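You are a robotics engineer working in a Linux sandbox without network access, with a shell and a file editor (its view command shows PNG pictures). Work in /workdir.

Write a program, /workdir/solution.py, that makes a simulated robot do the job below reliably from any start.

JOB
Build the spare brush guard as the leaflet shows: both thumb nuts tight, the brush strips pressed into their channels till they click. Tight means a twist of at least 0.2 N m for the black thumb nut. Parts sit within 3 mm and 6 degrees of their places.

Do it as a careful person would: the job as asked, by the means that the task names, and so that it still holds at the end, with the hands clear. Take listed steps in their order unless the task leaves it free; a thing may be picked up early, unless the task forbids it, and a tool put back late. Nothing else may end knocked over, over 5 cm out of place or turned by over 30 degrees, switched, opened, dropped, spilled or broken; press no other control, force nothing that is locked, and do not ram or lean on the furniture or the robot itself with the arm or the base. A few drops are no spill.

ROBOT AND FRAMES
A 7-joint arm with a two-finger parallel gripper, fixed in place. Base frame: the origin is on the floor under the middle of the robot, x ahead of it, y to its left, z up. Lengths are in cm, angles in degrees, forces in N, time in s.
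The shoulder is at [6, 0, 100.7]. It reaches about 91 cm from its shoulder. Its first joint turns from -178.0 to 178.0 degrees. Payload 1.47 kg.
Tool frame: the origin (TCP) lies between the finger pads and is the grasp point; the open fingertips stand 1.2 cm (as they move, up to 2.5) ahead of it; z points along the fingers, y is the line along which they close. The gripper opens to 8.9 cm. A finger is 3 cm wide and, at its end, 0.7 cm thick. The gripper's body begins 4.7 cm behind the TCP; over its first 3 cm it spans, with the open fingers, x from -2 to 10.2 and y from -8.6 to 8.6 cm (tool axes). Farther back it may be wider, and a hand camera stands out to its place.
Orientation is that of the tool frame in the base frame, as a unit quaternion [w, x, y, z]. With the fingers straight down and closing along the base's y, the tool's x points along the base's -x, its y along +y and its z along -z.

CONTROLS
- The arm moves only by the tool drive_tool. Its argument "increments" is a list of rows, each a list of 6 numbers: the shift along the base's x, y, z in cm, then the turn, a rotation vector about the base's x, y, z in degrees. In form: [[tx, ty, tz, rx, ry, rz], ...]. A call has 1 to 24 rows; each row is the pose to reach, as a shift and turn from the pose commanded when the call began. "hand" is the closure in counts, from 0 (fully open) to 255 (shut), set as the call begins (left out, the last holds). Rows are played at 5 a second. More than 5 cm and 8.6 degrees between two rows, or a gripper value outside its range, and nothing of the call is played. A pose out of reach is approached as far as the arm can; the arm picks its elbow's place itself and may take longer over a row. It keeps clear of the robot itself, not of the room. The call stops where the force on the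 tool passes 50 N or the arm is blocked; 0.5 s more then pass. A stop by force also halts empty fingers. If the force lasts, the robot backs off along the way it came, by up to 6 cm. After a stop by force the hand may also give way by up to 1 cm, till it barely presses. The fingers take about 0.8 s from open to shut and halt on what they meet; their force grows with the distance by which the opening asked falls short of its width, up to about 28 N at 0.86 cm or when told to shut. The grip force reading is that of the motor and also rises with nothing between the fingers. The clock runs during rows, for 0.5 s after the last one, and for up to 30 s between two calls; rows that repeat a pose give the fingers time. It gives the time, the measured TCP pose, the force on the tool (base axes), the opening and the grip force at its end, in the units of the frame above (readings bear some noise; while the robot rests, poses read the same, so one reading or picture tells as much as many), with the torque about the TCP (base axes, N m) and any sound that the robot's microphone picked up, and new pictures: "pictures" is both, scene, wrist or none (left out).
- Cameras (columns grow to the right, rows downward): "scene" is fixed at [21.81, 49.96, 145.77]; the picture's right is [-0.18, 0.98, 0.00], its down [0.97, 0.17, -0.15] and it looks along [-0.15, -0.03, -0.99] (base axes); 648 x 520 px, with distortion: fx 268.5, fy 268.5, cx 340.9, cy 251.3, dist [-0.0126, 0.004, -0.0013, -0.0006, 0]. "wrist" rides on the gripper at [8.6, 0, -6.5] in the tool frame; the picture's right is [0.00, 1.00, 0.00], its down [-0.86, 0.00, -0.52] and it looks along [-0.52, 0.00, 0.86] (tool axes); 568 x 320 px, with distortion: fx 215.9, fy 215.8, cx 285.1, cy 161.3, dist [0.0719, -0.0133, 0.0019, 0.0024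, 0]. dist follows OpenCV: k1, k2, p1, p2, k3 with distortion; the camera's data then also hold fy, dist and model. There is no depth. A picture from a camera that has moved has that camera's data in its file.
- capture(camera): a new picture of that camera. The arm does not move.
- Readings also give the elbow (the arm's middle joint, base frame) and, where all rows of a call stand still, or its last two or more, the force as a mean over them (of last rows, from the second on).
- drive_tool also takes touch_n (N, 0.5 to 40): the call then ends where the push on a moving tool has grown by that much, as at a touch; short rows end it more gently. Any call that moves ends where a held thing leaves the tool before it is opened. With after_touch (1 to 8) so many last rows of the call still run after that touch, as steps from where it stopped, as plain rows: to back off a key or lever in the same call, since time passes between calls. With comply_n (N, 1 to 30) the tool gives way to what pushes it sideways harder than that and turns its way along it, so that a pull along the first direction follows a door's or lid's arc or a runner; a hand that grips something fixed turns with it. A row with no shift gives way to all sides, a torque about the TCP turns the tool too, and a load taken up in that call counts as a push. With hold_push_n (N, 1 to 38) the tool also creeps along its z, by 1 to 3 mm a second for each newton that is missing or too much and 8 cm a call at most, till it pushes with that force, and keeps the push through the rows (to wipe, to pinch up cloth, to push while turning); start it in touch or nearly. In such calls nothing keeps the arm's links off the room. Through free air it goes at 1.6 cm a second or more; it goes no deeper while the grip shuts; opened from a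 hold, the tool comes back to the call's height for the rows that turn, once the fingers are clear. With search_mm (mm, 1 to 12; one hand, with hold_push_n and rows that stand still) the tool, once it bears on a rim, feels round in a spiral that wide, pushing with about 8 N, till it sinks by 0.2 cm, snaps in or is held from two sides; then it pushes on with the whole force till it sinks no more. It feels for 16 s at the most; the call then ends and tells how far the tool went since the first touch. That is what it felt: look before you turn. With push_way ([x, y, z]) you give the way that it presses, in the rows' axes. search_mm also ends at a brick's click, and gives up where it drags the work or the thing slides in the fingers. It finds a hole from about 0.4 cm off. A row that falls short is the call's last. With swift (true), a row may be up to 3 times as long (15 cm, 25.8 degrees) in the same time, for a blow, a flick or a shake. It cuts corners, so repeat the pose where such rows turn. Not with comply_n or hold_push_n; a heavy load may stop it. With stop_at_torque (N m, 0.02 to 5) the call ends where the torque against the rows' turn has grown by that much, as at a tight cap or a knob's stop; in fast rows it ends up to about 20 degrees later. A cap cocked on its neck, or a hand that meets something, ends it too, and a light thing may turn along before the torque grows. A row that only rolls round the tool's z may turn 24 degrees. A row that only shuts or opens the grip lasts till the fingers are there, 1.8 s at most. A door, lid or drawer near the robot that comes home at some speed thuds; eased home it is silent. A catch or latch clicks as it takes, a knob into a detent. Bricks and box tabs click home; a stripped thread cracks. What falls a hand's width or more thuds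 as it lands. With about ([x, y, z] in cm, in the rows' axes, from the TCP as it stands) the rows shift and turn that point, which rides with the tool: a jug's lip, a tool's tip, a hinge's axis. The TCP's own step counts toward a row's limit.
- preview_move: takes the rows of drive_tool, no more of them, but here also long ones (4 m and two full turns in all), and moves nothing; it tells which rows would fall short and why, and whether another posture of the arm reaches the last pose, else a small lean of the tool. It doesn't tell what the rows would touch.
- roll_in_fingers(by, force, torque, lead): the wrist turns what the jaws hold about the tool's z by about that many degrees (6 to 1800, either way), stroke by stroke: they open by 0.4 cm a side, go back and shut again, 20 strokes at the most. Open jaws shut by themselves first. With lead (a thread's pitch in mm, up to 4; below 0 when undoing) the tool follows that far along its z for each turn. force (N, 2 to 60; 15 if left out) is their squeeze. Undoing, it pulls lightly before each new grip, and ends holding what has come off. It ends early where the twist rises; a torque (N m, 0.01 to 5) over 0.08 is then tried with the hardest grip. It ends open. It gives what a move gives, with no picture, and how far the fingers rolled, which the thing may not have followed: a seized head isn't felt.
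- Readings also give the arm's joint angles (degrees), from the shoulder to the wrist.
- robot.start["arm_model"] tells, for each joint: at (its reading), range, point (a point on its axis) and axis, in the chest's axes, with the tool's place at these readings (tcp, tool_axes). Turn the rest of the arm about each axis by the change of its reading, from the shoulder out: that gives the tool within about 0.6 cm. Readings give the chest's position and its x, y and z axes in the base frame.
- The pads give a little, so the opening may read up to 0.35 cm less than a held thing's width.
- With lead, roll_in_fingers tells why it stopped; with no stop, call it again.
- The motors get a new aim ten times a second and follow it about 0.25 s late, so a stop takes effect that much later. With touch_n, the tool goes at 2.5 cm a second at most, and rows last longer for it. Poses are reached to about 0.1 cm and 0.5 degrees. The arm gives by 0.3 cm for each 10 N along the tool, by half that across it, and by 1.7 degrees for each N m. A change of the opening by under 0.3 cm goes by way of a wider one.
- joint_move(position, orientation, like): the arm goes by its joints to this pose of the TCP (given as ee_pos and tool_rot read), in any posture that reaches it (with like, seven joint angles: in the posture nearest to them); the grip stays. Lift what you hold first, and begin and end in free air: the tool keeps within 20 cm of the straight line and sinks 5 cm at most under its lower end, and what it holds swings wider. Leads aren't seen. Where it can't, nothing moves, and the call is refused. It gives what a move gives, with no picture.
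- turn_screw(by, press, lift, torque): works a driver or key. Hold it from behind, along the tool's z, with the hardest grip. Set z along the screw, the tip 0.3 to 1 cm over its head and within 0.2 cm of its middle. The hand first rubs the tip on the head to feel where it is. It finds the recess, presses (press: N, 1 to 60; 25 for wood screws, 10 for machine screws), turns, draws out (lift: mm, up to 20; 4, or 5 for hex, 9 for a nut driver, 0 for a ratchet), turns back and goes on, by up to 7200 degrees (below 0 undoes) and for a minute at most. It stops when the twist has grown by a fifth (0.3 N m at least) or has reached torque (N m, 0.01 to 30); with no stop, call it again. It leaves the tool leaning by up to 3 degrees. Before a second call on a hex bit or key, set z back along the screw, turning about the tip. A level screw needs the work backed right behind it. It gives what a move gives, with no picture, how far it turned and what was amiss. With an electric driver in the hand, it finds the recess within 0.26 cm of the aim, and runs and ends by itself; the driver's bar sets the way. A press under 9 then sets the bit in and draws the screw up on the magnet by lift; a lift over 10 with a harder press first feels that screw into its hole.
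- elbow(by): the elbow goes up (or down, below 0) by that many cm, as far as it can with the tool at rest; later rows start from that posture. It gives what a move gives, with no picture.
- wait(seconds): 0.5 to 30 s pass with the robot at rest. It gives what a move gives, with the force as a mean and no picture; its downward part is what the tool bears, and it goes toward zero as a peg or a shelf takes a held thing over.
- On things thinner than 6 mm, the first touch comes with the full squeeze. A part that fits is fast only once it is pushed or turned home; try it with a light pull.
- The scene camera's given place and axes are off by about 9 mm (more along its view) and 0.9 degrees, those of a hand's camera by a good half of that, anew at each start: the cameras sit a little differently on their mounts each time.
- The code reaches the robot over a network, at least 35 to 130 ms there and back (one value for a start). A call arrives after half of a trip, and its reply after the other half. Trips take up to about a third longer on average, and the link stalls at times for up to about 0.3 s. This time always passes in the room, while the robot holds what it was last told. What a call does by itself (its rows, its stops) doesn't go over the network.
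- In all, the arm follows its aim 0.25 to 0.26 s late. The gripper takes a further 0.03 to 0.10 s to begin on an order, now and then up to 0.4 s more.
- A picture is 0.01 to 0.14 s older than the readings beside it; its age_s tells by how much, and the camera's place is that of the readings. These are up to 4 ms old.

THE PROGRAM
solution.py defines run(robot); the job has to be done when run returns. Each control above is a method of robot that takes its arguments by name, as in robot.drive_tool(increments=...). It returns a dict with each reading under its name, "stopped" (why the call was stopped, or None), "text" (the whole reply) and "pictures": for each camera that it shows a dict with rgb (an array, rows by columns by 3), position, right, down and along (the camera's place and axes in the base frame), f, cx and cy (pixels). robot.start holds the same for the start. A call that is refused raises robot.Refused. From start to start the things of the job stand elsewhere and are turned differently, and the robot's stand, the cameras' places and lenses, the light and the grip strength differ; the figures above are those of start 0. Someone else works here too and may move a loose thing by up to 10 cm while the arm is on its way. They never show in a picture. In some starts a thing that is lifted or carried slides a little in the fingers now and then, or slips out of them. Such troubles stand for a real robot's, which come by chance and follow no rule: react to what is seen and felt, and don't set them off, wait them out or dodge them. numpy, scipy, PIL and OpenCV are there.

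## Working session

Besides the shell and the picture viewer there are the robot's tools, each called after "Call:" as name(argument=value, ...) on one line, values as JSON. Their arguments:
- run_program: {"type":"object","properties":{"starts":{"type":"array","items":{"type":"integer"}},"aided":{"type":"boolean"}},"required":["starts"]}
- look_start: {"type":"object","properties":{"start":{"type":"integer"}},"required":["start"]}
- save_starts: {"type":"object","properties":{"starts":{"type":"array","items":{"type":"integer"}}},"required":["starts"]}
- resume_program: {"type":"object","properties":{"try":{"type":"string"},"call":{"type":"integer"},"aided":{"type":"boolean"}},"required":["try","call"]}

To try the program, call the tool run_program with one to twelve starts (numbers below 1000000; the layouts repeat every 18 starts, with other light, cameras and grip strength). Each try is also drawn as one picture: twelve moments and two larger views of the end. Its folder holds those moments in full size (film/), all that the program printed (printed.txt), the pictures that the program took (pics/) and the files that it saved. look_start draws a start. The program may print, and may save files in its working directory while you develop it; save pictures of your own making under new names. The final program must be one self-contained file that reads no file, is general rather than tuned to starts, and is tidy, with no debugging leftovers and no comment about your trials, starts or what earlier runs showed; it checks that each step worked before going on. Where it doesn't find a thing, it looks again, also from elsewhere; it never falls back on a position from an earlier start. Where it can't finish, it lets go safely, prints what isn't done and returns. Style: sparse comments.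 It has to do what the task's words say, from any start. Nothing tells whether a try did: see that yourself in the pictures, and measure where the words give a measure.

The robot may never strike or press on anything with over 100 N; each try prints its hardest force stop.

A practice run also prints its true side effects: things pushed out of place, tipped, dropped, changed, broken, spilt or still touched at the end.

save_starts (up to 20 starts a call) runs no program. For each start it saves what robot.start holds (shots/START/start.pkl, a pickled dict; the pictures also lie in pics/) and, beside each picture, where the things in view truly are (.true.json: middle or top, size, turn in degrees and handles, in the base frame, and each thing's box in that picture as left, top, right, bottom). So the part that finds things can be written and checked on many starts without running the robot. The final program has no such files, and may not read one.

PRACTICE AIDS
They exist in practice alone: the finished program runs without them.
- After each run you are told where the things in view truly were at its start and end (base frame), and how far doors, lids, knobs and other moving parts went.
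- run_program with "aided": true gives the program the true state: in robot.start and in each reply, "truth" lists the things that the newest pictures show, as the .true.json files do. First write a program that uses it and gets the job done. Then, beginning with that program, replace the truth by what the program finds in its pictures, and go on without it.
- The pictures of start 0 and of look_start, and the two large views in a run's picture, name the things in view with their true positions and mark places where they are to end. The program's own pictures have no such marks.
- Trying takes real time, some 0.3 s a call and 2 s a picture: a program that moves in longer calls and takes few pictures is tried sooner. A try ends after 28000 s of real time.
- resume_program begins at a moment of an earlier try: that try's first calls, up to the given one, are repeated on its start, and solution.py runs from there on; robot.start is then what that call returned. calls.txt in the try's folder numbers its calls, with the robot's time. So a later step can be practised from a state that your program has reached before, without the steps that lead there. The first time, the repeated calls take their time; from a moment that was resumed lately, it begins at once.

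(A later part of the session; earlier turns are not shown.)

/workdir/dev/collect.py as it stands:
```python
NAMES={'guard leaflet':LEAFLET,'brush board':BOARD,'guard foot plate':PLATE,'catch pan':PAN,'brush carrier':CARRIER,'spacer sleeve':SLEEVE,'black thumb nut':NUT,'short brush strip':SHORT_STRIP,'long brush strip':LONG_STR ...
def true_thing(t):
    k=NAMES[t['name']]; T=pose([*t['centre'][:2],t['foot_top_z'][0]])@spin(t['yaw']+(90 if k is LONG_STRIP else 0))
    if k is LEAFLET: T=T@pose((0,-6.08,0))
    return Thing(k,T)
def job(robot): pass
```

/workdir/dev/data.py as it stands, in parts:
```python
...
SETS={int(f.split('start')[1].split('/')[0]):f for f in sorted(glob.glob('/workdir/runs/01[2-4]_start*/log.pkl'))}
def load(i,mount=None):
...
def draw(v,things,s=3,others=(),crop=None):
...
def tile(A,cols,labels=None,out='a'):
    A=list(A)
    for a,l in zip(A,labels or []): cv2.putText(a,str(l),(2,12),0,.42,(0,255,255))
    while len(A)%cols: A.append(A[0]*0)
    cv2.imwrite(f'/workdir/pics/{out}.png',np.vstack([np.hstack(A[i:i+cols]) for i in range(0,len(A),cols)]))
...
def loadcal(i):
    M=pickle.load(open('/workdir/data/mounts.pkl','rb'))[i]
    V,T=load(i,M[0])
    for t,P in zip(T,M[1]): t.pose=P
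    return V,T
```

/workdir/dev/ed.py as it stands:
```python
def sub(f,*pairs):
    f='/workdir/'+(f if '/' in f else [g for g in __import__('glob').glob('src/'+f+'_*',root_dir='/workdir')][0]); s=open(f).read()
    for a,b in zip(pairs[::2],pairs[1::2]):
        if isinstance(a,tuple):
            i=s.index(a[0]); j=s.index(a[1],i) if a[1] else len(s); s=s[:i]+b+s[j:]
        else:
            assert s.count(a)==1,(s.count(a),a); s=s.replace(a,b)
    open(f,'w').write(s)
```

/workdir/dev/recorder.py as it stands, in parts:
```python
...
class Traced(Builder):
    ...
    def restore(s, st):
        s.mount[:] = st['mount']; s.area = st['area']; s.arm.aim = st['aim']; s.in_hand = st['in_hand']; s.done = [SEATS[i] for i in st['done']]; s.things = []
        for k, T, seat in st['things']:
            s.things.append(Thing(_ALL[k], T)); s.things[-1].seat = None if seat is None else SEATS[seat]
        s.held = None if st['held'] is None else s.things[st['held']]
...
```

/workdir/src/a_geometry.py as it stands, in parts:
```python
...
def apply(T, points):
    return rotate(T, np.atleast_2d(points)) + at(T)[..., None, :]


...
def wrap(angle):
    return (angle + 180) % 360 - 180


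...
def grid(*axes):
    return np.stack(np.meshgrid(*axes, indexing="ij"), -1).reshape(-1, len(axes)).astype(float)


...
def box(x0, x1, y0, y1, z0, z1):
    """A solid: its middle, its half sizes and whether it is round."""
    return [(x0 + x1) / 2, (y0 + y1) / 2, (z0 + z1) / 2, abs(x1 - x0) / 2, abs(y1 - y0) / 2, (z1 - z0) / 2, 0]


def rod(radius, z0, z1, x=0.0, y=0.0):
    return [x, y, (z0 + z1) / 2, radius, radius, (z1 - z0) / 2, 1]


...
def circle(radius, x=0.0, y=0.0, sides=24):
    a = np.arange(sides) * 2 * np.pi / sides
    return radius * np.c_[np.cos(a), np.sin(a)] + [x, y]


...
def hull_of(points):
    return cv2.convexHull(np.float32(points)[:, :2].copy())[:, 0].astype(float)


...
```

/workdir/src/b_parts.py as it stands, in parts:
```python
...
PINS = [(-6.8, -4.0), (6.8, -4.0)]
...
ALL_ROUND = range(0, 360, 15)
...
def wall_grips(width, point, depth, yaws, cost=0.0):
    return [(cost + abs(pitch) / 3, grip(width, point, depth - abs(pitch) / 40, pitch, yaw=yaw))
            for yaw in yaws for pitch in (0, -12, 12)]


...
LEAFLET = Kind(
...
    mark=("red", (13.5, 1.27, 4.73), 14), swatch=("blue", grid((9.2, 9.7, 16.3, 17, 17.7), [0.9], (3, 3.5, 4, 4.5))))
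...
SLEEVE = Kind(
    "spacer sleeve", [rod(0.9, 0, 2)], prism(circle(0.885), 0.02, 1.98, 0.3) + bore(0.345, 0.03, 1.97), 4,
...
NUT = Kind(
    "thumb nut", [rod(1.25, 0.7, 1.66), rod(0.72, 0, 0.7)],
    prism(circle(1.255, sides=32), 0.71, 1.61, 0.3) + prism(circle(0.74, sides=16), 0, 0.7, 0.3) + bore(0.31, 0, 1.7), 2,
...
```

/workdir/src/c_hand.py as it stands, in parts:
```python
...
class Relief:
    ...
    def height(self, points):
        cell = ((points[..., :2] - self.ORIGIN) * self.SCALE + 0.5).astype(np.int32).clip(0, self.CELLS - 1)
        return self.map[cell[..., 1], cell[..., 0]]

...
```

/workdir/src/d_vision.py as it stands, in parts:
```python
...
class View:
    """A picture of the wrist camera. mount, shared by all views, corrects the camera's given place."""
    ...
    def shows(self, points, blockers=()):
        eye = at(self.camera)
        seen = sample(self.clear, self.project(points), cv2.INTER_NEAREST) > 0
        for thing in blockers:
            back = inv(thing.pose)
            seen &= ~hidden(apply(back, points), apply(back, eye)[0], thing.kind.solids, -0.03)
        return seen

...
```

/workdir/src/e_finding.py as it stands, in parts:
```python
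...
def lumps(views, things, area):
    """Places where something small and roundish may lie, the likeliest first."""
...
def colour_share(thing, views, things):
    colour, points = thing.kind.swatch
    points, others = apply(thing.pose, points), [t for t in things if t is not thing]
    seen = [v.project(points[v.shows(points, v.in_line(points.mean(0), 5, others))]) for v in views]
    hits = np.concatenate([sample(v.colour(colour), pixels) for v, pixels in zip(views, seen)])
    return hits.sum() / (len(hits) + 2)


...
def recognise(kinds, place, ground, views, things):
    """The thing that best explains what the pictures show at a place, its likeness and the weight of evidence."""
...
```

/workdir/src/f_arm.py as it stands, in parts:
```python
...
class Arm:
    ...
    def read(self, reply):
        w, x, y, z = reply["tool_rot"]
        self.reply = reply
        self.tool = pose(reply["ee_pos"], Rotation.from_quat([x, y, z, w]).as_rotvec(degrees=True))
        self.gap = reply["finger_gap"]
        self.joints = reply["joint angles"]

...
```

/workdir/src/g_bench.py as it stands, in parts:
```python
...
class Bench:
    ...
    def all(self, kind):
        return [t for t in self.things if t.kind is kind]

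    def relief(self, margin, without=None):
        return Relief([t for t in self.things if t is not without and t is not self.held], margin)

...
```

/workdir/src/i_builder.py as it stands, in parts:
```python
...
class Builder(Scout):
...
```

```bash
cd /workdir/dev && python - <<'E'
import pickle,re
for s in (4,1):
  L=pickle.load(open(f'/workdir/runs/015_start{s}/log.pkl','rb'))
  for i,(n,kw,o) in enumerate(L):
    if 'search_mm' in kw:
        print(s,i,round(o['time']-L[i-1][2]['time'],1),repr(o['text'][:o['text'].index('time')]),o.get('the tool went since the first touch'),o['ft_force'],[L[j][2]['ee_pos'] for j in (i-1,i,i+1,i+2)])
L=pickle.load(open(f'/workdir/runs/015_start4/log.pkl','rb'))
print(L[38][2]['text']); print(L[40][2]['text'][:300])
E
grep -v 'there' ../runs/015_start1/notes.txt | head -50
```

```text
4 38 17.2 '' [-0.01, -0.46, -0.52] [-1.2, 1.9, 10.8] [[39.77, 38.4, 78.32], [39.81, 37.95, 77.75], [39.81, 37.95, 77.75], [39.66, 37.59, 80.11]]
4 109 20.6 '' [-0.04, -0.12, 0.0] [0.1, -0.3, 6.3] [[34.98, 31.31, 81.34], [34.95, 31.22, 77.75], [34.93, 31.19, 77.74], [34.93, 31.18, 80.5]]
4 203 2.9 '' [-0.13, -0.12, -0.71] [-0.1, -0.6, 0.3] [[47.55, 39.08, 82.04], [47.42, 38.95, 81.3], [47.41, 38.95, 81.29], [47.42, 38.97, 84.26]]
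1 49 5.4 '' [-0.17, -0.04, -3.87] [-0.1, 0.3, 1.5] [[30.0, 35.47, 82.03], [29.8, 35.45, 78.14], [29.8, 35.45, 78.14], [29.66, 35.43, 81.14]]
1 67 18.8 '' [0.08, -0.11, -0.14] [4.3, -2.1, 4.6] [[41.86, 41.85, 80.13], [41.95, 41.75, 78.05], [41.93, 41.74, 78.03], [41.52, 41.95, 80.86]]
1 82 9.5 '' [-0.15, -0.07, -0.03] [-0.3, 1.5, 0.2] [[33.54, 28.28, 79.31], [33.38, 28.23, 78.06], [33.37, 28.23, 78.05], [33.42, 28.21, 81.0]]
1 99 8.1 '' [-0.04, -0.27, -0.03] [0.7, -2.3, 0.8] [[45.45, 34.71, 79.3], [45.44, 34.43, 78.03], [45.41, 34.52, 78.01], [45.39, 34.49, 80.95]]
1 116 18.6 '' [0.01, -0.1, -0.2] [-2.7, 0.3, 6.1] [[39.61, 31.2, 82.51], [39.61, 31.1, 80.35], [39.62, 31.09, 80.38], [39.57, 30.85, 82.95]]
1 133 3.5 '' [-0.13, -0.15, -0.76] [-0.1, 0.6, 0.2] [[29.89, 35.34, 82.04], [29.76, 35.18, 81.24], [29.77, 35.18, 81.25], [29.84, 35.31, 84.31]]
time: 91.5
ee_pos: [39.81, 37.95, 77.75]
tool_rot: [-0.001, 0.418, 0.909, 0.0]
ft_force: [-1.2, 1.9, 10.8]
mean force: [-0.54, 0.21, 7.47]
moment: [0.17, -0.06, -0.89]
finger_gap: 5.65
gripper_force: 24.5
joint angles: [38.2, 24.3, 10.3, 119.6, -7.0, 36.7, -77.4]
elbow: [18.68, 10.91, 125.5]
joints allow a turn about the tool's z of: [300.0, -130.0]
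the tool went since the first touch: [-0.01, -0.46, -0.52]
chest position: [-0.0, -0.01, 100.71]
chest axes: [[1.0, 0.0, 0.0002], [0.0, 1.0, 0.0001], [-0.0002, -0.0001, 1.0]]
time: 94.2
ee_pos: [39.66, 37.59, 80.11]
tool_rot: [-0.002, 0.405, 0.914, -0.008]
ft_force: [-0.5, 0.7, 0.6]
moment: [0.01, -0.01, 0.05]
finger_gap: 6.59
gripper_force: 0.1
joint angles: [37.2, 21.3, 11.4, 119.2, -6.3, 41.0, -79.6]
elbow: [17.95, 10.22, 125.96]
joints allow a turn about the tool's z
20 t39 fill 0
20 t39 plan catch pan 0.36 [ 21.58  46.79  76.76  -0.    -0.   155.77] stop None
26 t54 fill 0
27 t57  in hand [0.04 0.   0.01] [1.1  0.21 0.01] (array([0.96]), array([45.]))
32 t64 fill 0
38 t74 inspect catch pan 0.60 [-0.03  0.06 -0.01] 0.58
38 t74 fill 1
38 t74 plan spacer sleeve 2.70 [56.35  9.84 77.45 -0.    0.   17.26] stop None
45 t84 fill 1
46 t89  in hand [ 0.   -0.   -0.14] [0.   0.59 0.  ] (array([0.69]), array([32.]))
51 t100 fill 1
54 t105 inspect spacer sleeve 0.87 [-0.   -0.   -0.08] 0.22
54 t105 fill 2
54 t105 plan spacer sleeve 3.41 [ 66.84  12.45  76.9    0.     0.   -27.71] stop None
61 t117 fill 2
63 t124  in hand [-0.01  0.01 -0.13] [-0.    0.21 -0.  ] (array([0.88]), array([34.]))
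69 t152 fill 2
72 t157 inspect spacer sleeve 0.88 [-0.03  0.03 -0.07] 0.08
72 t157 fill 3
72 t157 plan spacer sleeve 5.44 [64.06 21.96 77.45 -0.    0.   74.14] stop None
78 t166 fill 3
79 t171  in hand [-0.    0.   -0.11] [-0.    1.12  0.  ] (array([0.69]), array([32.]))
84 t186 fill 3
89 t194 inspect spacer sleeve 0.88 [-0.02 -0.03 -0.02] 0.33
89 t194 fill 4
89 t194 plan spacer sleeve 6.31 [ 44.3   51.11  76.9    0.    -0.   209.94] stop None
95 t205 fill 4
96 t208  in hand [ 0.   -0.01 -0.07] [-0.   -0.14  0.  ] (array([0.81]), array([32.]))
101 t222 fill 4
106 t232 inspect spacer sleeve 0.88 [ 0.02  0.03 -0.04] 0.25
106 t232 fill 5
106 t232 plan brush carrier 3.70 [ 29.18  55.21  77.28   0.     0.   -42.58] stop None
112 t243 fill 5
113 t247  in hand [-0.04  0.   -0.09] [-0.31 -0.1  -0.18] (array([0.91]), array([103.]))
118 t271 fill 5
123 t278 inspect brush carrier 0.92 [-0.   -0.   -0.02] 0.16
123 t278 fill 6
123 t278 plan thumb nut 0.70 [40.95 20.83 77.59 -0.    0.   29.46] stop None
129 t288 fill 6
130 t291  in hand [-0.    0.   -0.13] [-0.   -0.58  0.  ] (array([0.85]), array([46.]))
135 t300 fill 6
248 t502 TROUBLE the thumb nut does not get tight
255 t516 fill 6
340 t633 TROUBLE the thumb nut does not get tight
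347 t647 fill 6
432 t763 TROUBLE the thumb nut does not get tight
439 t777 fill 6
524 t892 TROUBLE the thumb nut does not get tight
```

```bash
cd /workdir/dev && python - <<'E'
import pickle,re,numpy as np
for s,a,b in ((4,37,43),(4,108,113),(1,64,71),(1,114,120)):
  L=pickle.load(open(f'/workdir/runs/015_start{s}/log.pkl','rb'))
  for i in range(a,b):
    n,kw,o=L[i]; print(s,i,n[:5],np.round(kw.get('increments',[kw.get('position')])[-1],2),o['ee_pos'],o['joint angles'],o['ft_force'],bool(o['stopped']))
  print()
E
```

```text
4 37 drive [-0.01  0.02 -0.77  0.17 -0.18 -0.06] [39.77, 38.4, 78.32] [40.2, 23.9, 8.7, 118.9, -5.8, 37.6, -77.1] [0.4, 0.0, 0.4] True
4 38 drive [0. 0. 0. 0. 0. 0.] [39.81, 37.95, 77.75] [38.2, 24.3, 10.3, 119.6, -7.0, 36.7, -77.4] [-1.2, 1.9, 10.8] False
4 39 drive [0. 0. 0. 0. 0. 0.] [39.81, 37.95, 77.75] [38.1, 24.2, 10.3, 119.7, -7.0, 36.6, -77.2] [0.5, 0.5, 0.1] False
4 40 drive [0. 0. 3. 0. 0. 0.] [39.66, 37.59, 80.11] [37.2, 21.3, 11.4, 119.2, -6.3, 41.0, -79.6] [-0.5, 0.7, 0.6] False
4 41 drive [0.   0.   3.03 0.   0.   0.  ] [39.73, 37.59, 82.99] [36.5, 18.1, 12.1, 118.2, -5.4, 45.2, -80.3] [0.4, 0.7, 0.4] False
4 42 drive [0.   0.   1.11 0.   0.   0.  ] [39.66, 37.66, 84.14] [36.4, 16.9, 12.4, 117.7, -5.0, 46.8, -80.5] [-0.8, 0.6, -0.4] False

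4 108 drive [-0.02 -0.02 -0.8  -0.01  0.01  0.14] [34.98, 31.31, 81.34] [53.9, 19.6, 19.5, 135.4, -76.4, 70.7, 152.8] [1.1, 0.0, -0.8] True
4 109 drive [0. 0. 0. 0. 0. 0.] [34.95, 31.22, 77.75] [55.1, 26.8, 18.3, 132.6, -78.2, 71.9, 157.9] [0.1, -0.3, 6.3] False
4 110 drive [ 0.  0.  0. -0. -0. -0.] [34.93, 31.19, 77.74] [55.1, 26.8, 18.3, 132.7, -78.2, 71.9, 157.9] [0.4, -0.4, 0.6] False
4 111 drive [ 0.  0.  3. -0. -0. -0.] [34.93, 31.18, 80.5] [54.2, 21.5, 19.3, 134.3, -75.8, 71.4, 154.1] [0.1, -0.4, 0.1] False
4 112 drive [ 0.   0.   3.6 -0.  -0.   0. ] [34.98, 31.15, 84.0] [53.4, 15.4, 20.3, 135.6, -72.7, 71.6, 149.1] [0.4, -0.3, -0.1] False

1 64 drive [-0.    0.02 -1.03  0.06  0.21  0.01] [41.96, 41.85, 82.44] [39.1, 25.9, 11.2, 107.6, -6.7, 47.2, 70.8] [0.0, -0.4, -1.0] False
1 65 drive [-0.08  0.02 -0.77  0.16  0.08  0.13] [41.85, 41.87, 81.75] [39.3, 26.5, 11.1, 108.0, -6.9, 46.2, 71.0] [0.3, 0.5, -0.1] False
1 66 drive [ 0.    0.   -3.83 -0.   -0.   -0.  ] [41.86, 41.85, 80.13] [39.1, 28.2, 11.1, 108.5, -6.7, 44.1, 70.8] [0.8, -1.1, 1.1] True
1 67 drive [0. 0. 0. 0. 0. 0.] [41.95, 41.75, 78.05] [39.9, 30.4, 10.1, 109.0, -7.8, 41.3, 70.3] [4.3, -2.1, 4.6] False
1 68 drive [ 0.  0.  0.  0. -0.  0.] [41.93, 41.74, 78.03] [39.9, 30.4, 10.2, 109.0, -7.8, 41.4, 70.3] [-0.4, -0.4, -0.2] False
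1 69 drive [ 0.  0.  3.  0. -0.  0.] [41.52, 41.95, 80.86] [39.5, 27.1, 11.1, 108.9, -6.6, 44.6, 69.4] [-0.2, 0.2, 0.9] False
1 70 drive [-0.79  0.13  7.58  0.71  4.96 15.16] [40.78, 42.05, 88.5] [35.0, 22.3, 15.9, 101.9, -2.1, 60.1, 51.5] [-0.5, -0.2, -0.5] False

1 114 drive [ 0.04  0.   -1.01  0.32  0.05 -0.12] [39.42, 31.16, 82.71] [41.1, 9.7, 1.9, 130.4, -0.4, 39.8, 16.5] [-0.3, -0.1, -2.6] False
1 115 drive [ 0.08  0.04 -0.66  0.18  0.14  0.03] [39.61, 31.2, 82.51] [41.0, 10.3, 1.8, 130.1, -0.4, 39.5, 16.4] [-0.5, -0.2, -3.2] True
1 116 drive [ 0.  0.  0. -0. -0.  0.] [39.61, 31.1, 80.35] [39.2, 12.9, 3.3, 131.1, 0.0, 35.7, 16.6] [-2.7, 0.3, 6.1] False
1 117 drive [ 0.  0.  0.  0.  0. -0.] [39.62, 31.09, 80.38] [39.3, 12.8, 3.3, 131.1, -0.2, 35.8, 17.0] [-0.4, -0.4, 0.2] False
1 118 drive [ 0.  0.  3.  0.  0. -0.] [39.57, 30.85, 82.95] [39.1, 9.3, 3.3, 130.6, 0.2, 39.9, 17.5] [0.4, -0.8, 0.1] False
1 119 drive [ 0.    0.    0.41  0.    0.   -0.  ] [39.6, 30.84, 83.41] [39.1, 8.7, 3.3, 130.4, 0.2, 40.6, 17.5] [-0.5, 1.0, 0.1] False
```

```bash
cd /workdir/dev && cat >> data.py <<'E'
exec(open('/workdir/dev/recorder.py').read().split('RESUME = None')[0])
class Replay:
    def __init__(s,run,start):
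        s.dir=glob.glob(f'/workdir/runs/*{run}_start{start}')[0]; s.L=pickle.load(open(s.dir+'/log.pkl','rb')); s.S=pickle.load(open(s.dir+'/states.pkl','rb'))
    def at(s,call,tag=None):
        st=[x for x in s.S if x['call']<=call and tag in(None,x['tag'])]; st=[x for x in st if x['call']==st[-1]['call']][0]
        class R: start={**s.L[0][2],**s.L[st['call']][2]}
        b=Builder(R); Traced.restore(b,st); b.note=lambda *a:print(*map(_fmt,a)); return b
    def views(s,b,lo,hi=None):
        V=[]
        for k in range(lo,(hi or lo)+1):
            o=s.L[k][2]
            if o['pictures']: V.append(View(o['pictures']['wrist'],o['finger_gap'],b.mount)); V[-1].o=o; V[-1].call=k
        return V
E
python - <<'E'
from ed import sub
sub('d',('# hue, its tol','def sample'),'''# hue and its tolerance, range of saturation, range of brightness relative to the picture
COLOURS = {"red": (3, 13, 0.42, 1, 0.2, 9), "blue": (218, 14, 0.36, 1, 0.25, 9), "yellow": (47, 8, 0.48, 1, 0.6, 9),
           "wood": (33, 8, 0.3, 1, 0.6, 9), "bristle": (38, 10, 0.38, 1, 0.1, 0.6),
           "metal": (0, 181, 0, 0.36, 0.25, 9), "black": (0, 181, 0, 0.42, 0, 0.75)}


''','''        middle, width, least, darkest, brightest = COLOURS[name]
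        value = value / np.percentile(value, 85)
        return np.float32((abs(wrap(hue - middle)) < width) & (saturation > least) & (darkest < value) & (value < brightest))
''','''        middle, width, palest, fullest, darkest, brightest = COLOURS[name]
        value = value / np.percentile(value, 85)
        return np.float32((abs(wrap(hue - middle)) < width) & (palest <= saturation) & (saturation <= fullest)
                          & (darkest <= value) & (value <= brightest))
''')
sub('b','''4,
    alike=ALL_ROUND, tumbles=[(90''','''4,
    swatch=("metal", grid((-0.4, 0.4), (-0.4, 0.4), (0.6, 1.0, 1.4))),
    alike=ALL_ROUND, tumbles=[(90''','''2,
    alike=ALL_ROUND, tumbles=[(180''','''2,
    swatch=("black", grid((-0.5, 0.5), (-0.5, 0.5), (0.9, 1.2, 1.5))),
    alike=ALL_ROUND, tumbles=[(180''',
'''    + [rod(0.3, 1.2, 2.6, *p) for p in PINS],''','''    + [rod(0.3, 1.2, 2.6, *p) for p in PINS]
    + [box(sx * x, sx * 3.14, sy * y, sy * 4.74, 1.2, 1.64)
       for sx, sy in oblong(1, 1) for x, y in ((1.62, 4.56), (2.96, 1.62))],''',
'for sx in (-1, 1) for sy in (-1, 1) for row in fence','for sx, sy in oblong(1, 1) for row in fence','[::sx * sy]','[::int(sx * sy)]',
'wall_grips(5.6, (0, 0, 1.6), 1.0, [90])','wall_grips(5.6, (0, 0, 1.6), 0.92, [90])')
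E
cat > t7.py <<'E'
from data import *
r=Replay(15,4); b=r.at(98,'view'); V=r.views(b,91,98)
ground=b.relief(0).ground()
P=lumps(V,b.things,hull_of((b.area[:,None]+circle(13)).reshape(-1,2))); print(len(P))
for i,p in enumerate(P[:30]):
    t,q,w=recognise([SLEEVE,NUT],p,ground.height(p),V,b.things)
    if q>.3: print(i,p,t.kind.name,round(q,2),round(w))
tile([draw(v,b.things[2:],1) for v in V],3)
for i in sorted(SETS):
    if i in (1,7,8,9,10,14,16): continue
    V,T=loadcal(i); out={SLEEVE:[],NUT:[]}
    for t in T:
        if t.kind.round:
            for v in V[1:]:
                if v.shows(apply(t.pose,t.kind.swatch[1]),[o for o in T if o is not t and o.kind is not LEAFLET]).all(): out[t.kind].append(colour_share(t,[v],T)*14/12)
    print(i,[np.percentile(o,[0,5,20,50]) for o in out.values()])
E
python t7.py
```

```text
117
0 [41.1  15.34] thumb nut 0.76 48
2 [47.4  38.74] spacer sleeve 0.7 12
3 [57.   30.64] thumb nut 0.82 37
4 [53.7   8.14] spacer sleeve 0.66 16
5 [28.8  38.74] spacer sleeve 0.75 29
9 [68.4  36.34] spacer sleeve 0.58 6
13 [44.7  27.64] thumb nut 0.82 14
14 [40.2  55.54] spacer sleeve 0.71 6
17 [69.9  39.04] spacer sleeve 0.73 7
18 [36.6  29.14] spacer sleeve 0.66 -10
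19 [55.2   6.34] spacer sleeve 0.58 9
21 [70.8  37.84] spacer sleeve 0.54 -2
22 [50.7  45.34] thumb nut 0.47 -11
23 [48.9  39.04] thumb nut 0.63 11
24 [49.2  -2.06] thumb nut 0.46 -13
26 [44.7  50.44] spacer sleeve 0.5 -2
27 [42.9  45.94] thumb nut 0.51 8
28 [49.2  46.54] thumb nut 0.63 -2
29 [45.6  46.84] spacer sleeve 0.54 -6
0 [array([0.86, 0.9 , 0.99, 1.  ]), array([0.83, 0.94, 1.  , 1.  ])]
2 [array([0.51, 0.69, 1.  , 1.  ]), array([1., 1., 1., 1.])]
3 [array([0.31, 0.51, 0.68, 1.  ]), array([0.94, 0.95, 1.  , 1.  ])]
4 [array([0.83, 0.85, 0.93, 1.  ]), array([0.67, 0.9 , 0.99, 1.  ])]
5 [array([0.79, 0.88, 0.95, 1.  ]), array([0.96, 1.  , 1.  , 1.  ])]
6 [array([0.85, 0.89, 1.  , 1.  ]), array([1., 1., 1., 1.])]
11 [array([0.61, 0.83, 0.99, 1.  ]), array([1., 1., 1., 1.])]
12 [array([0.61, 0.73, 0.9 , 1.  ]), array([0.87, 0.89, 1.  , 1.  ])]
13 [array([0.77, 0.87, 0.97, 1.  ]), array([0.84, 0.88, 0.99, 1.  ])]
15 [array([0.92, 0.92, 1.  , 1.  ]), array([1., 1., 1., 1.])]
17 [array([0.36, 0.66, 0.95, 1.  ]), array([0.96, 0.97, 0.99, 1.  ])]
```

View /workdir/pics/a.png

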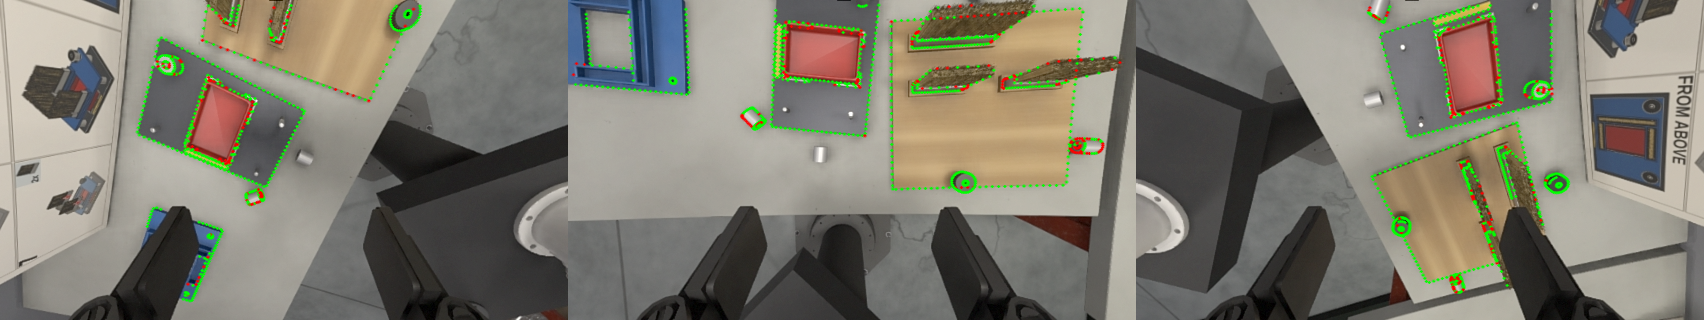

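```bash
cd /workdir && cat build.sh && wc -l src/*.py dev/*.py && cat src/a_geometry.py src/b_parts.py
```

```text
#!/bin/bash
cd /workdir; for f in src/[a-z]_*.py "$@"; do cat $f; printf '\n\n'; done | head -n -2 > solution.py; python -m py_compile solution.py
   134 src/a_geometry.py
   189 src/b_parts.py
   104 src/c_hand.py
   184 src/d_vision.py
    92 src/e_finding.py
    91 src/f_arm.py
   161 src/g_bench.py
   127 src/h_scout.py
   219 src/i_builder.py
    27 dev/base.py
    61 dev/base2.py
    32 dev/cal0.py
    35 dev/cal1.py
    46 dev/cal2.py
    39 dev/cal3.py
    41 dev/cal4.py
     6 dev/collect.py
    55 dev/data.py
    41 dev/dims.py
     8 dev/ed.py
    22 dev/exp1.py
    29 dev/fake.py
    20 dev/ik0.py
    61 dev/recorder.py
     9 dev/sheet.py
    10 dev/show.py
    11 dev/t1.py
     9 dev/t10.py
    10 dev/t11.py
    38 dev/t2.py
    14 dev/t3.py
    14 dev/t4.py
    12 dev/t5.py
    24 dev/t6.py
    16 dev/t7.py
    20 dev/t8.py
    21 dev/t9.py
     9 dev/truth.py
    52 dev/vis0.py
  2093 total
"""Builds the spare brush guard. Lengths are in cm, angles in degrees, poses are 4x4 matrices."""
import collections
import itertools

import cv2
import numpy as np
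from numpy.linalg import inv, norm
from scipy.spatial.transform import Rotation

UP = np.array([0.0, 0.0, 1.0])
SHOULDER = np.array([6.0, 0.0, 100.7])
TABLE = 74.0


class Trouble(Exception):
    """A step did not work out; it may be tried again."""


# ---------------------------------------------------------------- geometry

def pose(shift=(0, 0, 0), turn=(0, 0, 0)):
    shift, turn = np.broadcast_arrays(np.asarray(shift, float), np.asarray(turn, float))
    T = np.zeros(shift.shape[:-1] + (4, 4))
    R = Rotation.from_rotvec(np.radians(turn.reshape(-1, 3))).as_matrix()
    T[..., :3, :3] = R.reshape(shift.shape + (3,))
    T[..., :3, 3] = shift
    T[..., 3, 3] = 1
    return T


def spin(angle):
    return pose(turn=np.multiply.outer(angle, UP))


def raised(T, height):
    return pose(np.multiply.outer(height, UP)) @ T


def at(T):
    return T[..., :3, 3]


def turn_of(T):
    return Rotation.from_matrix(T[..., :3, :3]).as_rotvec(degrees=True)


def nudged(T, shift=(0, 0, 0), turn=(0, 0, 0)):
    """T shifted, and turned about its own origin, along the base's axes."""
    return pose(at(T) + shift, turn) @ pose(-at(T)) @ T


def rotate(T, vectors):
    return vectors @ np.swapaxes(T[..., :3, :3], -1, -2)


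def apply(T, points):
    return rotate(T, np.atleast_2d(points)) + at(T)[..., None, :]


def unit(v):
    return v / (norm(v, axis=-1, keepdims=True) + 1e-12)


def dot(a, b):
    return (a * b).sum(-1)


def wrap(angle):
    return (angle + 180) % 360 - 180


def heading(v):
    return np.degrees(np.arctan2(v[..., 1], v[..., 0]))


def grid(*axes):
    return np.stack(np.meshgrid(*axes, indexing="ij"), -1).reshape(-1, len(axes)).astype(float)


def span(half, step):
    n = int(round(half / step))
    return np.arange(-n, n + 1) * step


def box(x0, x1, y0, y1, z0, z1):
    """A solid: its middle, its half sizes and whether it is round."""
    return [(x0 + x1) / 2, (y0 + y1) / 2, (z0 + z1) / 2, abs(x1 - x0) / 2, abs(y1 - y0) / 2, (z1 - z0) / 2, 0]


def rod(radius, z0, z1, x=0.0, y=0.0):
    return [x, y, (z0 + z1) / 2, radius, radius, (z1 - z0) / 2, 1]


def oblong(half_x, half_y, x=0.0, y=0.0):
    return np.array([(-1, -1), (1, -1), (1, 1), (-1, 1)]) * [half_x, half_y] + [x, y]


def circle(radius, x=0.0, y=0.0, sides=24):
    a = np.arange(sides) * 2 * np.pi / sides
    return radius * np.c_[np.cos(a), np.sin(a)] + [x, y]


def corners(solid):
    outline = circle(solid[3], sides=16) if solid[6] else oblong(*solid[3:5])
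    return np.vstack([np.c_[outline, np.full(len(outline), z)] for z in (-solid[5], solid[5])]) + solid[:3]


def skin(solid, step):
    half = np.array(solid[3:6])
    points = grid(*(np.linspace(-h, h, int(np.ceil(2 * h / step)) + 1) for h in half))
    return points[(abs(points) > half - 1e-6).any(1)] + solid[:3]


def hidden(points, eye, solids, grow=0.0):
    """Which points the solids hide from the eye."""
    ray = (eye - points)[:, None] + 1e-9
    start = points[:, None] - solids[:, :3]
    half = solids[:, 3:6] + grow
    a, b = (-half - start) / ray, (half - start) / ray
    enter, leave = np.minimum(a, b).max(-1), np.maximum(a, b).min(-1)
    enter, leave = np.maximum(enter, 0), np.minimum(leave, 1)
    nearest = np.clip(-dot(start[..., :2], ray[..., :2]) / dot(ray[..., :2], ray[..., :2]), enter, leave)
    within = norm(start[..., :2] + nearest[..., None] * ray[..., :2], axis=-1) < half[:, 0]
    return ((enter < leave) & (within | (solids[:, 6] == 0))).any(1)


def hull_of(points):
    return cv2.convexHull(np.float32(points)[:, :2].copy())[:, 0].astype(float)


def beyond(outline, points):
    """How far the points lie outside a convex outline; below 0 inside it."""
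    normals = unit((np.roll(outline, -1, 0) - outline)[:, ::-1] * [1, -1])
    return (points[..., :2] @ normals.T - dot(outline, normals)).max(-1)
# ---------------------------------------------------------------- the things

def edge(a, b, face, other, step=0.5):
    """Rows of: point, direction, and the normals of both faces, each as long as its face is wide."""
    a, b = np.array(a, float), np.array(b, float)
    n = max(1, round(norm(b - a) / step))
    return [[*a + (b - a) * (i + 0.5) / n, *unit(b - a), *face, *other] for i in range(n)]


def marking(outline, z, step=0.5):
    return [row for a, b in zip(outline, np.roll(outline, -1, 0))
            for row in edge((*a, z), (*b, z), 9 * UP, 9 * UP, step)]


def prism(outline, z0, z1, step=0.5, top=2.0, foot=True):
    rows = []
    sides = np.cross(np.c_[np.roll(outline, -1, 0) - outline, np.zeros(len(outline))], UP)
    for a, b, side, before in zip(outline, np.roll(outline, -1, 0), sides, np.roll(sides, 1, 0)):
        wall = unit(side) * (z1 - z0)
        rows += edge((*a, z1), (*b, z1), top * UP, wall, step)
        if foot:
            rows += edge((*a, z0), (*b, z0), -top * UP, wall, step)
            rows += edge((*a, z0), (*a, z1), 1e-3 * side, 1e-3 * before, step)
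    return rows


def bore(radius, z0, z1, x=0.0, y=0.0):
    rim = circle(radius, x, y, 12)
    return marking(rim, z1) + [row[:6] + [0, 0, -9] * 2 for row in marking(rim, z0)]


def fingertip(gap):
    """How far the fingertips stand ahead of the TCP."""
    return np.sqrt(5.5 ** 2 - (gap / 2 - 0.9) ** 2) - 3.0


def grip(width, point, depth, pitch=0.0, aside=0.0, yaw=0.0):
    """The tool's pose on a part: the point lies depth behind the fingertips and aside of their middle."""
    return pose(point, yaw * UP) @ pose(turn=(0, 180 + pitch, 0)) @ pose((-aside, 0, depth - fingertip(width)))


class Kind:
    """One sort of thing. Its frame has the origin under its middle and z up, as it is built in.

    It is sought by its mark (colour, middle, area) and told by its edges and its swatch (colour, points).
    alike are the turns about z that change nothing, tumbles the other ways in which it may lie."""

    def __init__(self, name, solids, edges, number=1, mark=None, swatch=None, alike=(0,), tumbles=(), width=0.0, grips=()):
        self.name, self.number, self.width, self.swatch = name, number, width, swatch
        self.solids, self.edges = np.array(solids, float), np.array(edges, float)
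        self.hull = np.vstack([corners(s) for s in self.solids])
        self.middle = (self.hull.min(0) + self.hull.max(0)) / 2
        self.radius = norm(self.hull - self.middle, axis=1).max()
        self.colour, self.mark, self.mark_area = mark or (None, self.middle, 0)
        self.alike = spin(np.array(alike, float))
        self.round = len(alike) > 4
        self.rests = [np.eye(4)]
        for turn in tumbles:
            T = pose(turn=turn) @ pose(-self.middle)
            self.rests.append(raised(T, -apply(T, self.hull)[:, 2].min()))
        if grips:
            self.skin = np.vstack([corners(s) if s[6] else skin(s, 1.0) for s in self.solids])
            self.grip_costs = np.array([cost for cost, _ in grips], float)
            self.grips = np.array([T for _, T in grips])


class Thing:
    def __init__(self, kind, T):
        self.kind, self.pose = kind, T
        self.seat = None

    @property
    def middle(self):
        return apply(self.pose, self.kind.middle)[0]

    @property
    def heights(self):
        z = apply(self.pose, self.kind.hull)[:, 2]
        return z.min(), z.max()


STUDS = [(-6.8, 4.0), (6.8, 4.0)]
PINS = [(-6.8, -4.0), (6.8, -4.0)]
CHANNELS = [(3.35, 0.84, 0.0, 4.09), (3.35, 0.84, 0.0, -4.09), (0.84, 4.93, -3.89, 0.0)]
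POCKETS = [(3.5, 0.97, -5.5, 2.5), (3.5, 0.97, 5.5, 2.5), (5.1, 0.97, -4.0, 7.8)]
ALL_ROUND = range(0, 360, 15)


def fence(sx, sy):
    outline = np.array([(1.62, 4.56), (2.96, 4.56), (2.96, 1.62), (3.14, 1.62), (3.14, 4.74), (1.62, 4.74)])
    return prism((outline * [sx, sy])[::int(sx * sy)], 1.2, 1.64, 0.9, 1e-3)


def bevelled(half_x, half_y, bevel):
    ends = np.stack([oblong(half_x, half_y - bevel), oblong(half_x - bevel, half_y)], 1)
    return np.vstack([pair[::(-1) ** i] for i, pair in enumerate(ends)])


def round_grips(width, height, depth):
    upright = [(abs(pitch) / 8 + 3 * less + 5 * abs(aside), grip(width, (0, 0, height), depth - less - abs(pitch) / 60, pitch, aside))
               for pitch, less, aside in grid((0, -10, 10, -20, 20), (0, 0.35), (0, -0.8, 0.8))]
    slanted = [(8 - 8 * deep + 2 * abs(aside), grip(width, (0, 0, height), deep, side * pitch, aside))
               for pitch, side, aside, deep in grid(range(30, 151, 15), (-1, 1), (-0.8, 0, 0.8), (0, 0.2, 0.45))]
    return upright + slanted


def wall_grips(width, point, depth, yaws, cost=0.0):
    return [(cost + abs(pitch) / 3, grip(width, point, depth - abs(pitch) / 40, pitch, yaw=yaw))
            for yaw in yaws for pitch in (0, -12, 12)]


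def strip_kind(name, number, half):
    return Kind(
        name, [box(-half, half, -0.5, 0.5, 0, 2), box(0.06 - half, half - 0.06, -0.44, 0.44, 2, 6.55)],
        prism(oblong(half, 0.5), 0, 2, 0.35, 1.0) + prism(oblong(half - 0.06, 0.44), 2.2, 6.55, 1.0, 1e-3),
        number, ("bristle", (0, 0, 4.3), 9 * half), ("bristle", grid(span(half - 0.6, 0.4), [0], (3.2, 4, 5, 5.8))),
        alike=(0, 180), tumbles=[(90, 0, 0)], width=1.0, grips=wall_grips(1.0, (0, 0, 2), 0.9, [0]))


def leaflet_edges():
    face = pose(turn=(75, 0, 0))
    lines = [((-21, 0.5), (21, 0.5)), ((-21, 0.5), (-21, 22)), ((21, 0.5), (21, 22))]
    drawing = oblong(5.1, 3.3, 13.5, 5.0)
    lines += zip(drawing, np.roll(drawing, -1, 0))
    return [row for a, b in lines
            for row in edge(*apply(face, [(*a, 0), (*b, 0)]), 9 * face[:3, 2], 9 * face[:3, 2], 1.0)]


LEAFLET = Kind(
    "leaflet", [box(-21, 21, 0.268 * z, 12, z, z + 1) for z in range(30)], leaflet_edges(),
    mark=("red", (13.5, 1.27, 4.73), 14), swatch=("blue", grid((9.2, 9.7, 16.3, 17, 17.7), [0.9], (3, 3.5, 4, 4.5))))
WALL = Kind("wall behind the leaflet", [box(-90, 90, 12, 60, 0, 90)], [])
BOARD = Kind(
    "board", [box(-11, 11, -10.5, 10.5, 0, 0.55)] + [box(x - a, x + a, y - b, y + b, 0.6, 1.2) for a, b, x, y in POCKETS],
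    prism(oblong(11.03, 10.53), 0.15, 0.51, 0.8, 1e-3), mark=("wood", (0, -1, 0.6), 380))
PLATE = Kind(
    "foot plate", [box(-9, 9, -6, 6, 0.29, 1.16)] + [rod(0.3, 1.2, 5.2, *p) for p in STUDS]
    + [rod(0.3, 1.2, 2.6, *p) for p in PINS]
    + [box(sx * x, sx * 3.14, sy * y, sy * 4.74, 1.2, 1.64)
       for sx, sy in oblong(1, 1) for x, y in ((1.62, 4.56), (2.96, 1.62))],
    prism(oblong(9, 6), 0.29, 1.14, 0.6, 1e-3) + marking(oblong(3, 0.3, 0, -5.5), 1.22)
    + [row for sx, sy in oblong(1, 1) for row in fence(sx, sy)],
    mark=("yellow", (0, -5.5, 1.2), 4.5))
PAN = Kind(
    "catch pan", [box(-2.7, 2.7, -4.3, 4.3, 0.1, 0.2)]
    + [box(-2.55, 2.55, s * 4.1, s * 4.39, 0.15, 1.56) for s in (-1, 1)]
    + [box(s * 2.5, s * 2.8, -4.15, 4.15, 0.15, 1.56) for s in (-1, 1)],
    prism(bevelled(2.8, 4.39, 0.27), 0.17, 1.52, 0.5, 1e-3),
    mark=("red", (0, 0, 0.8), 52), alike=(0, 180), width=5.6, grips=wall_grips(5.6, (0, 0, 1.6), 0.92, [90]))
CARRIER = Kind(
    "brush carrier", [box(s * 3.01, s * 8.19, -5.4, 5.4, 0, 0.6) for s in (-1, 1)]
    + [box(-3.05, 3.05, s * 3.25, s * 5.4, 0, 0.6) for s in (-1, 1)]
    + [box(x - a, x + a, y - b, y + b, 0.6, 1.4) for a, b, x, y in CHANNELS],
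    prism(oblong(8.19, 5.4), 0, 0.6, 0.6) + [row for p in STUDS for row in bore(0.356, 0, 0.6, *p)]
    + [row for z, face in ((0, -UP), (0.6, UP)) for row in edge((3.01, -3, z), (3.01, 3, z), face, (-0.6, 0, 0))]
    + [row for channel in CHANNELS for row in prism(oblong(*channel), 0.6, 1.4, 0.8, 0.3, False)],
    mark=("blue", (0, 0, 0.4), 150), width=1.7,
    grips=wall_grips(1.7, (0, 4.09, 1.4), 0.62, [0, 180]) + wall_grips(1.7, (0, -4.09, 1.4), 0.62, [0, 180], 3)
    + wall_grips(1.7, (-3.89, 0, 1.4), 0.62, [-90, 90], 2))
SLEEVE = Kind(
    "spacer sleeve", [rod(0.9, 0, 2)], prism(circle(0.885), 0.02, 1.98, 0.3) + bore(0.345, 0.03, 1.97), 4,
    swatch=("metal", grid((-0.4, 0.4), (-0.4, 0.4), (0.6, 1.0, 1.4))),
    alike=ALL_ROUND, tumbles=[(90, 0, 0)], width=1.8, grips=round_grips(1.8, 1.0, 0.6))
NUT = Kind(
    "thumb nut", [rod(1.25, 0.7, 1.66), rod(0.72, 0, 0.7)],
    prism(circle(1.255, sides=32), 0.71, 1.61, 0.3) + prism(circle(0.74, sides=16), 0, 0.7, 0.3) + bore(0.31, 0, 1.7), 2,
    swatch=("black", grid((-0.5, 0.5), (-0.5, 0.5), (0.9, 1.2, 1.5))),
    alike=ALL_ROUND, tumbles=[(180, 0, 0), (90, 0, 0), (52, 0, 0)], width=2.47, grips=round_grips(2.47, 1.2, 0.65))
SHORT_STRIP = strip_kind("short brush strip", 2, 2.93)
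LONG_STRIP = strip_kind("long brush strip", 1, 4.55)
STRIPS = (SHORT_STRIP, SHORT_STRIP, LONG_STRIP)
KINDS = (LEAFLET, PLATE, BOARD, CARRIER, PAN, LONG_STRIP, SHORT_STRIP, SLEEVE, NUT)


class Seat:
    """A part's place on the foot plate. It meets its guides entry above it, and is let go at most loose above it."""

    def __init__(self, kind, place, entry, loose=0.0, yaw=0.0):
        self.kind, self.pose, self.entry, self.loose = kind, pose(place, yaw * UP), entry, loose


SEATS = [
    Seat(PAN, (0, 0, 1.2), 0.5),
    *(Seat(SLEEVE, (*p, 1.2), 4.0) for p in STUDS),
    *(Seat(SLEEVE, (*p, 1.2), 1.4) for p in PINS),
    Seat(CARRIER, (0, 0, 3.2), 2.0),
    *(Seat(NUT, (*p, 3.8), 1.4, loose=0.55) for p in STUDS),
    Seat(LONG_STRIP, (*CHANNELS[2][2:], 3.8), 0.8, yaw=90),
    *(Seat(SHORT_STRIP, (*channel[2:], 3.8), 0.8) for channel in CHANNELS[:2])]
```

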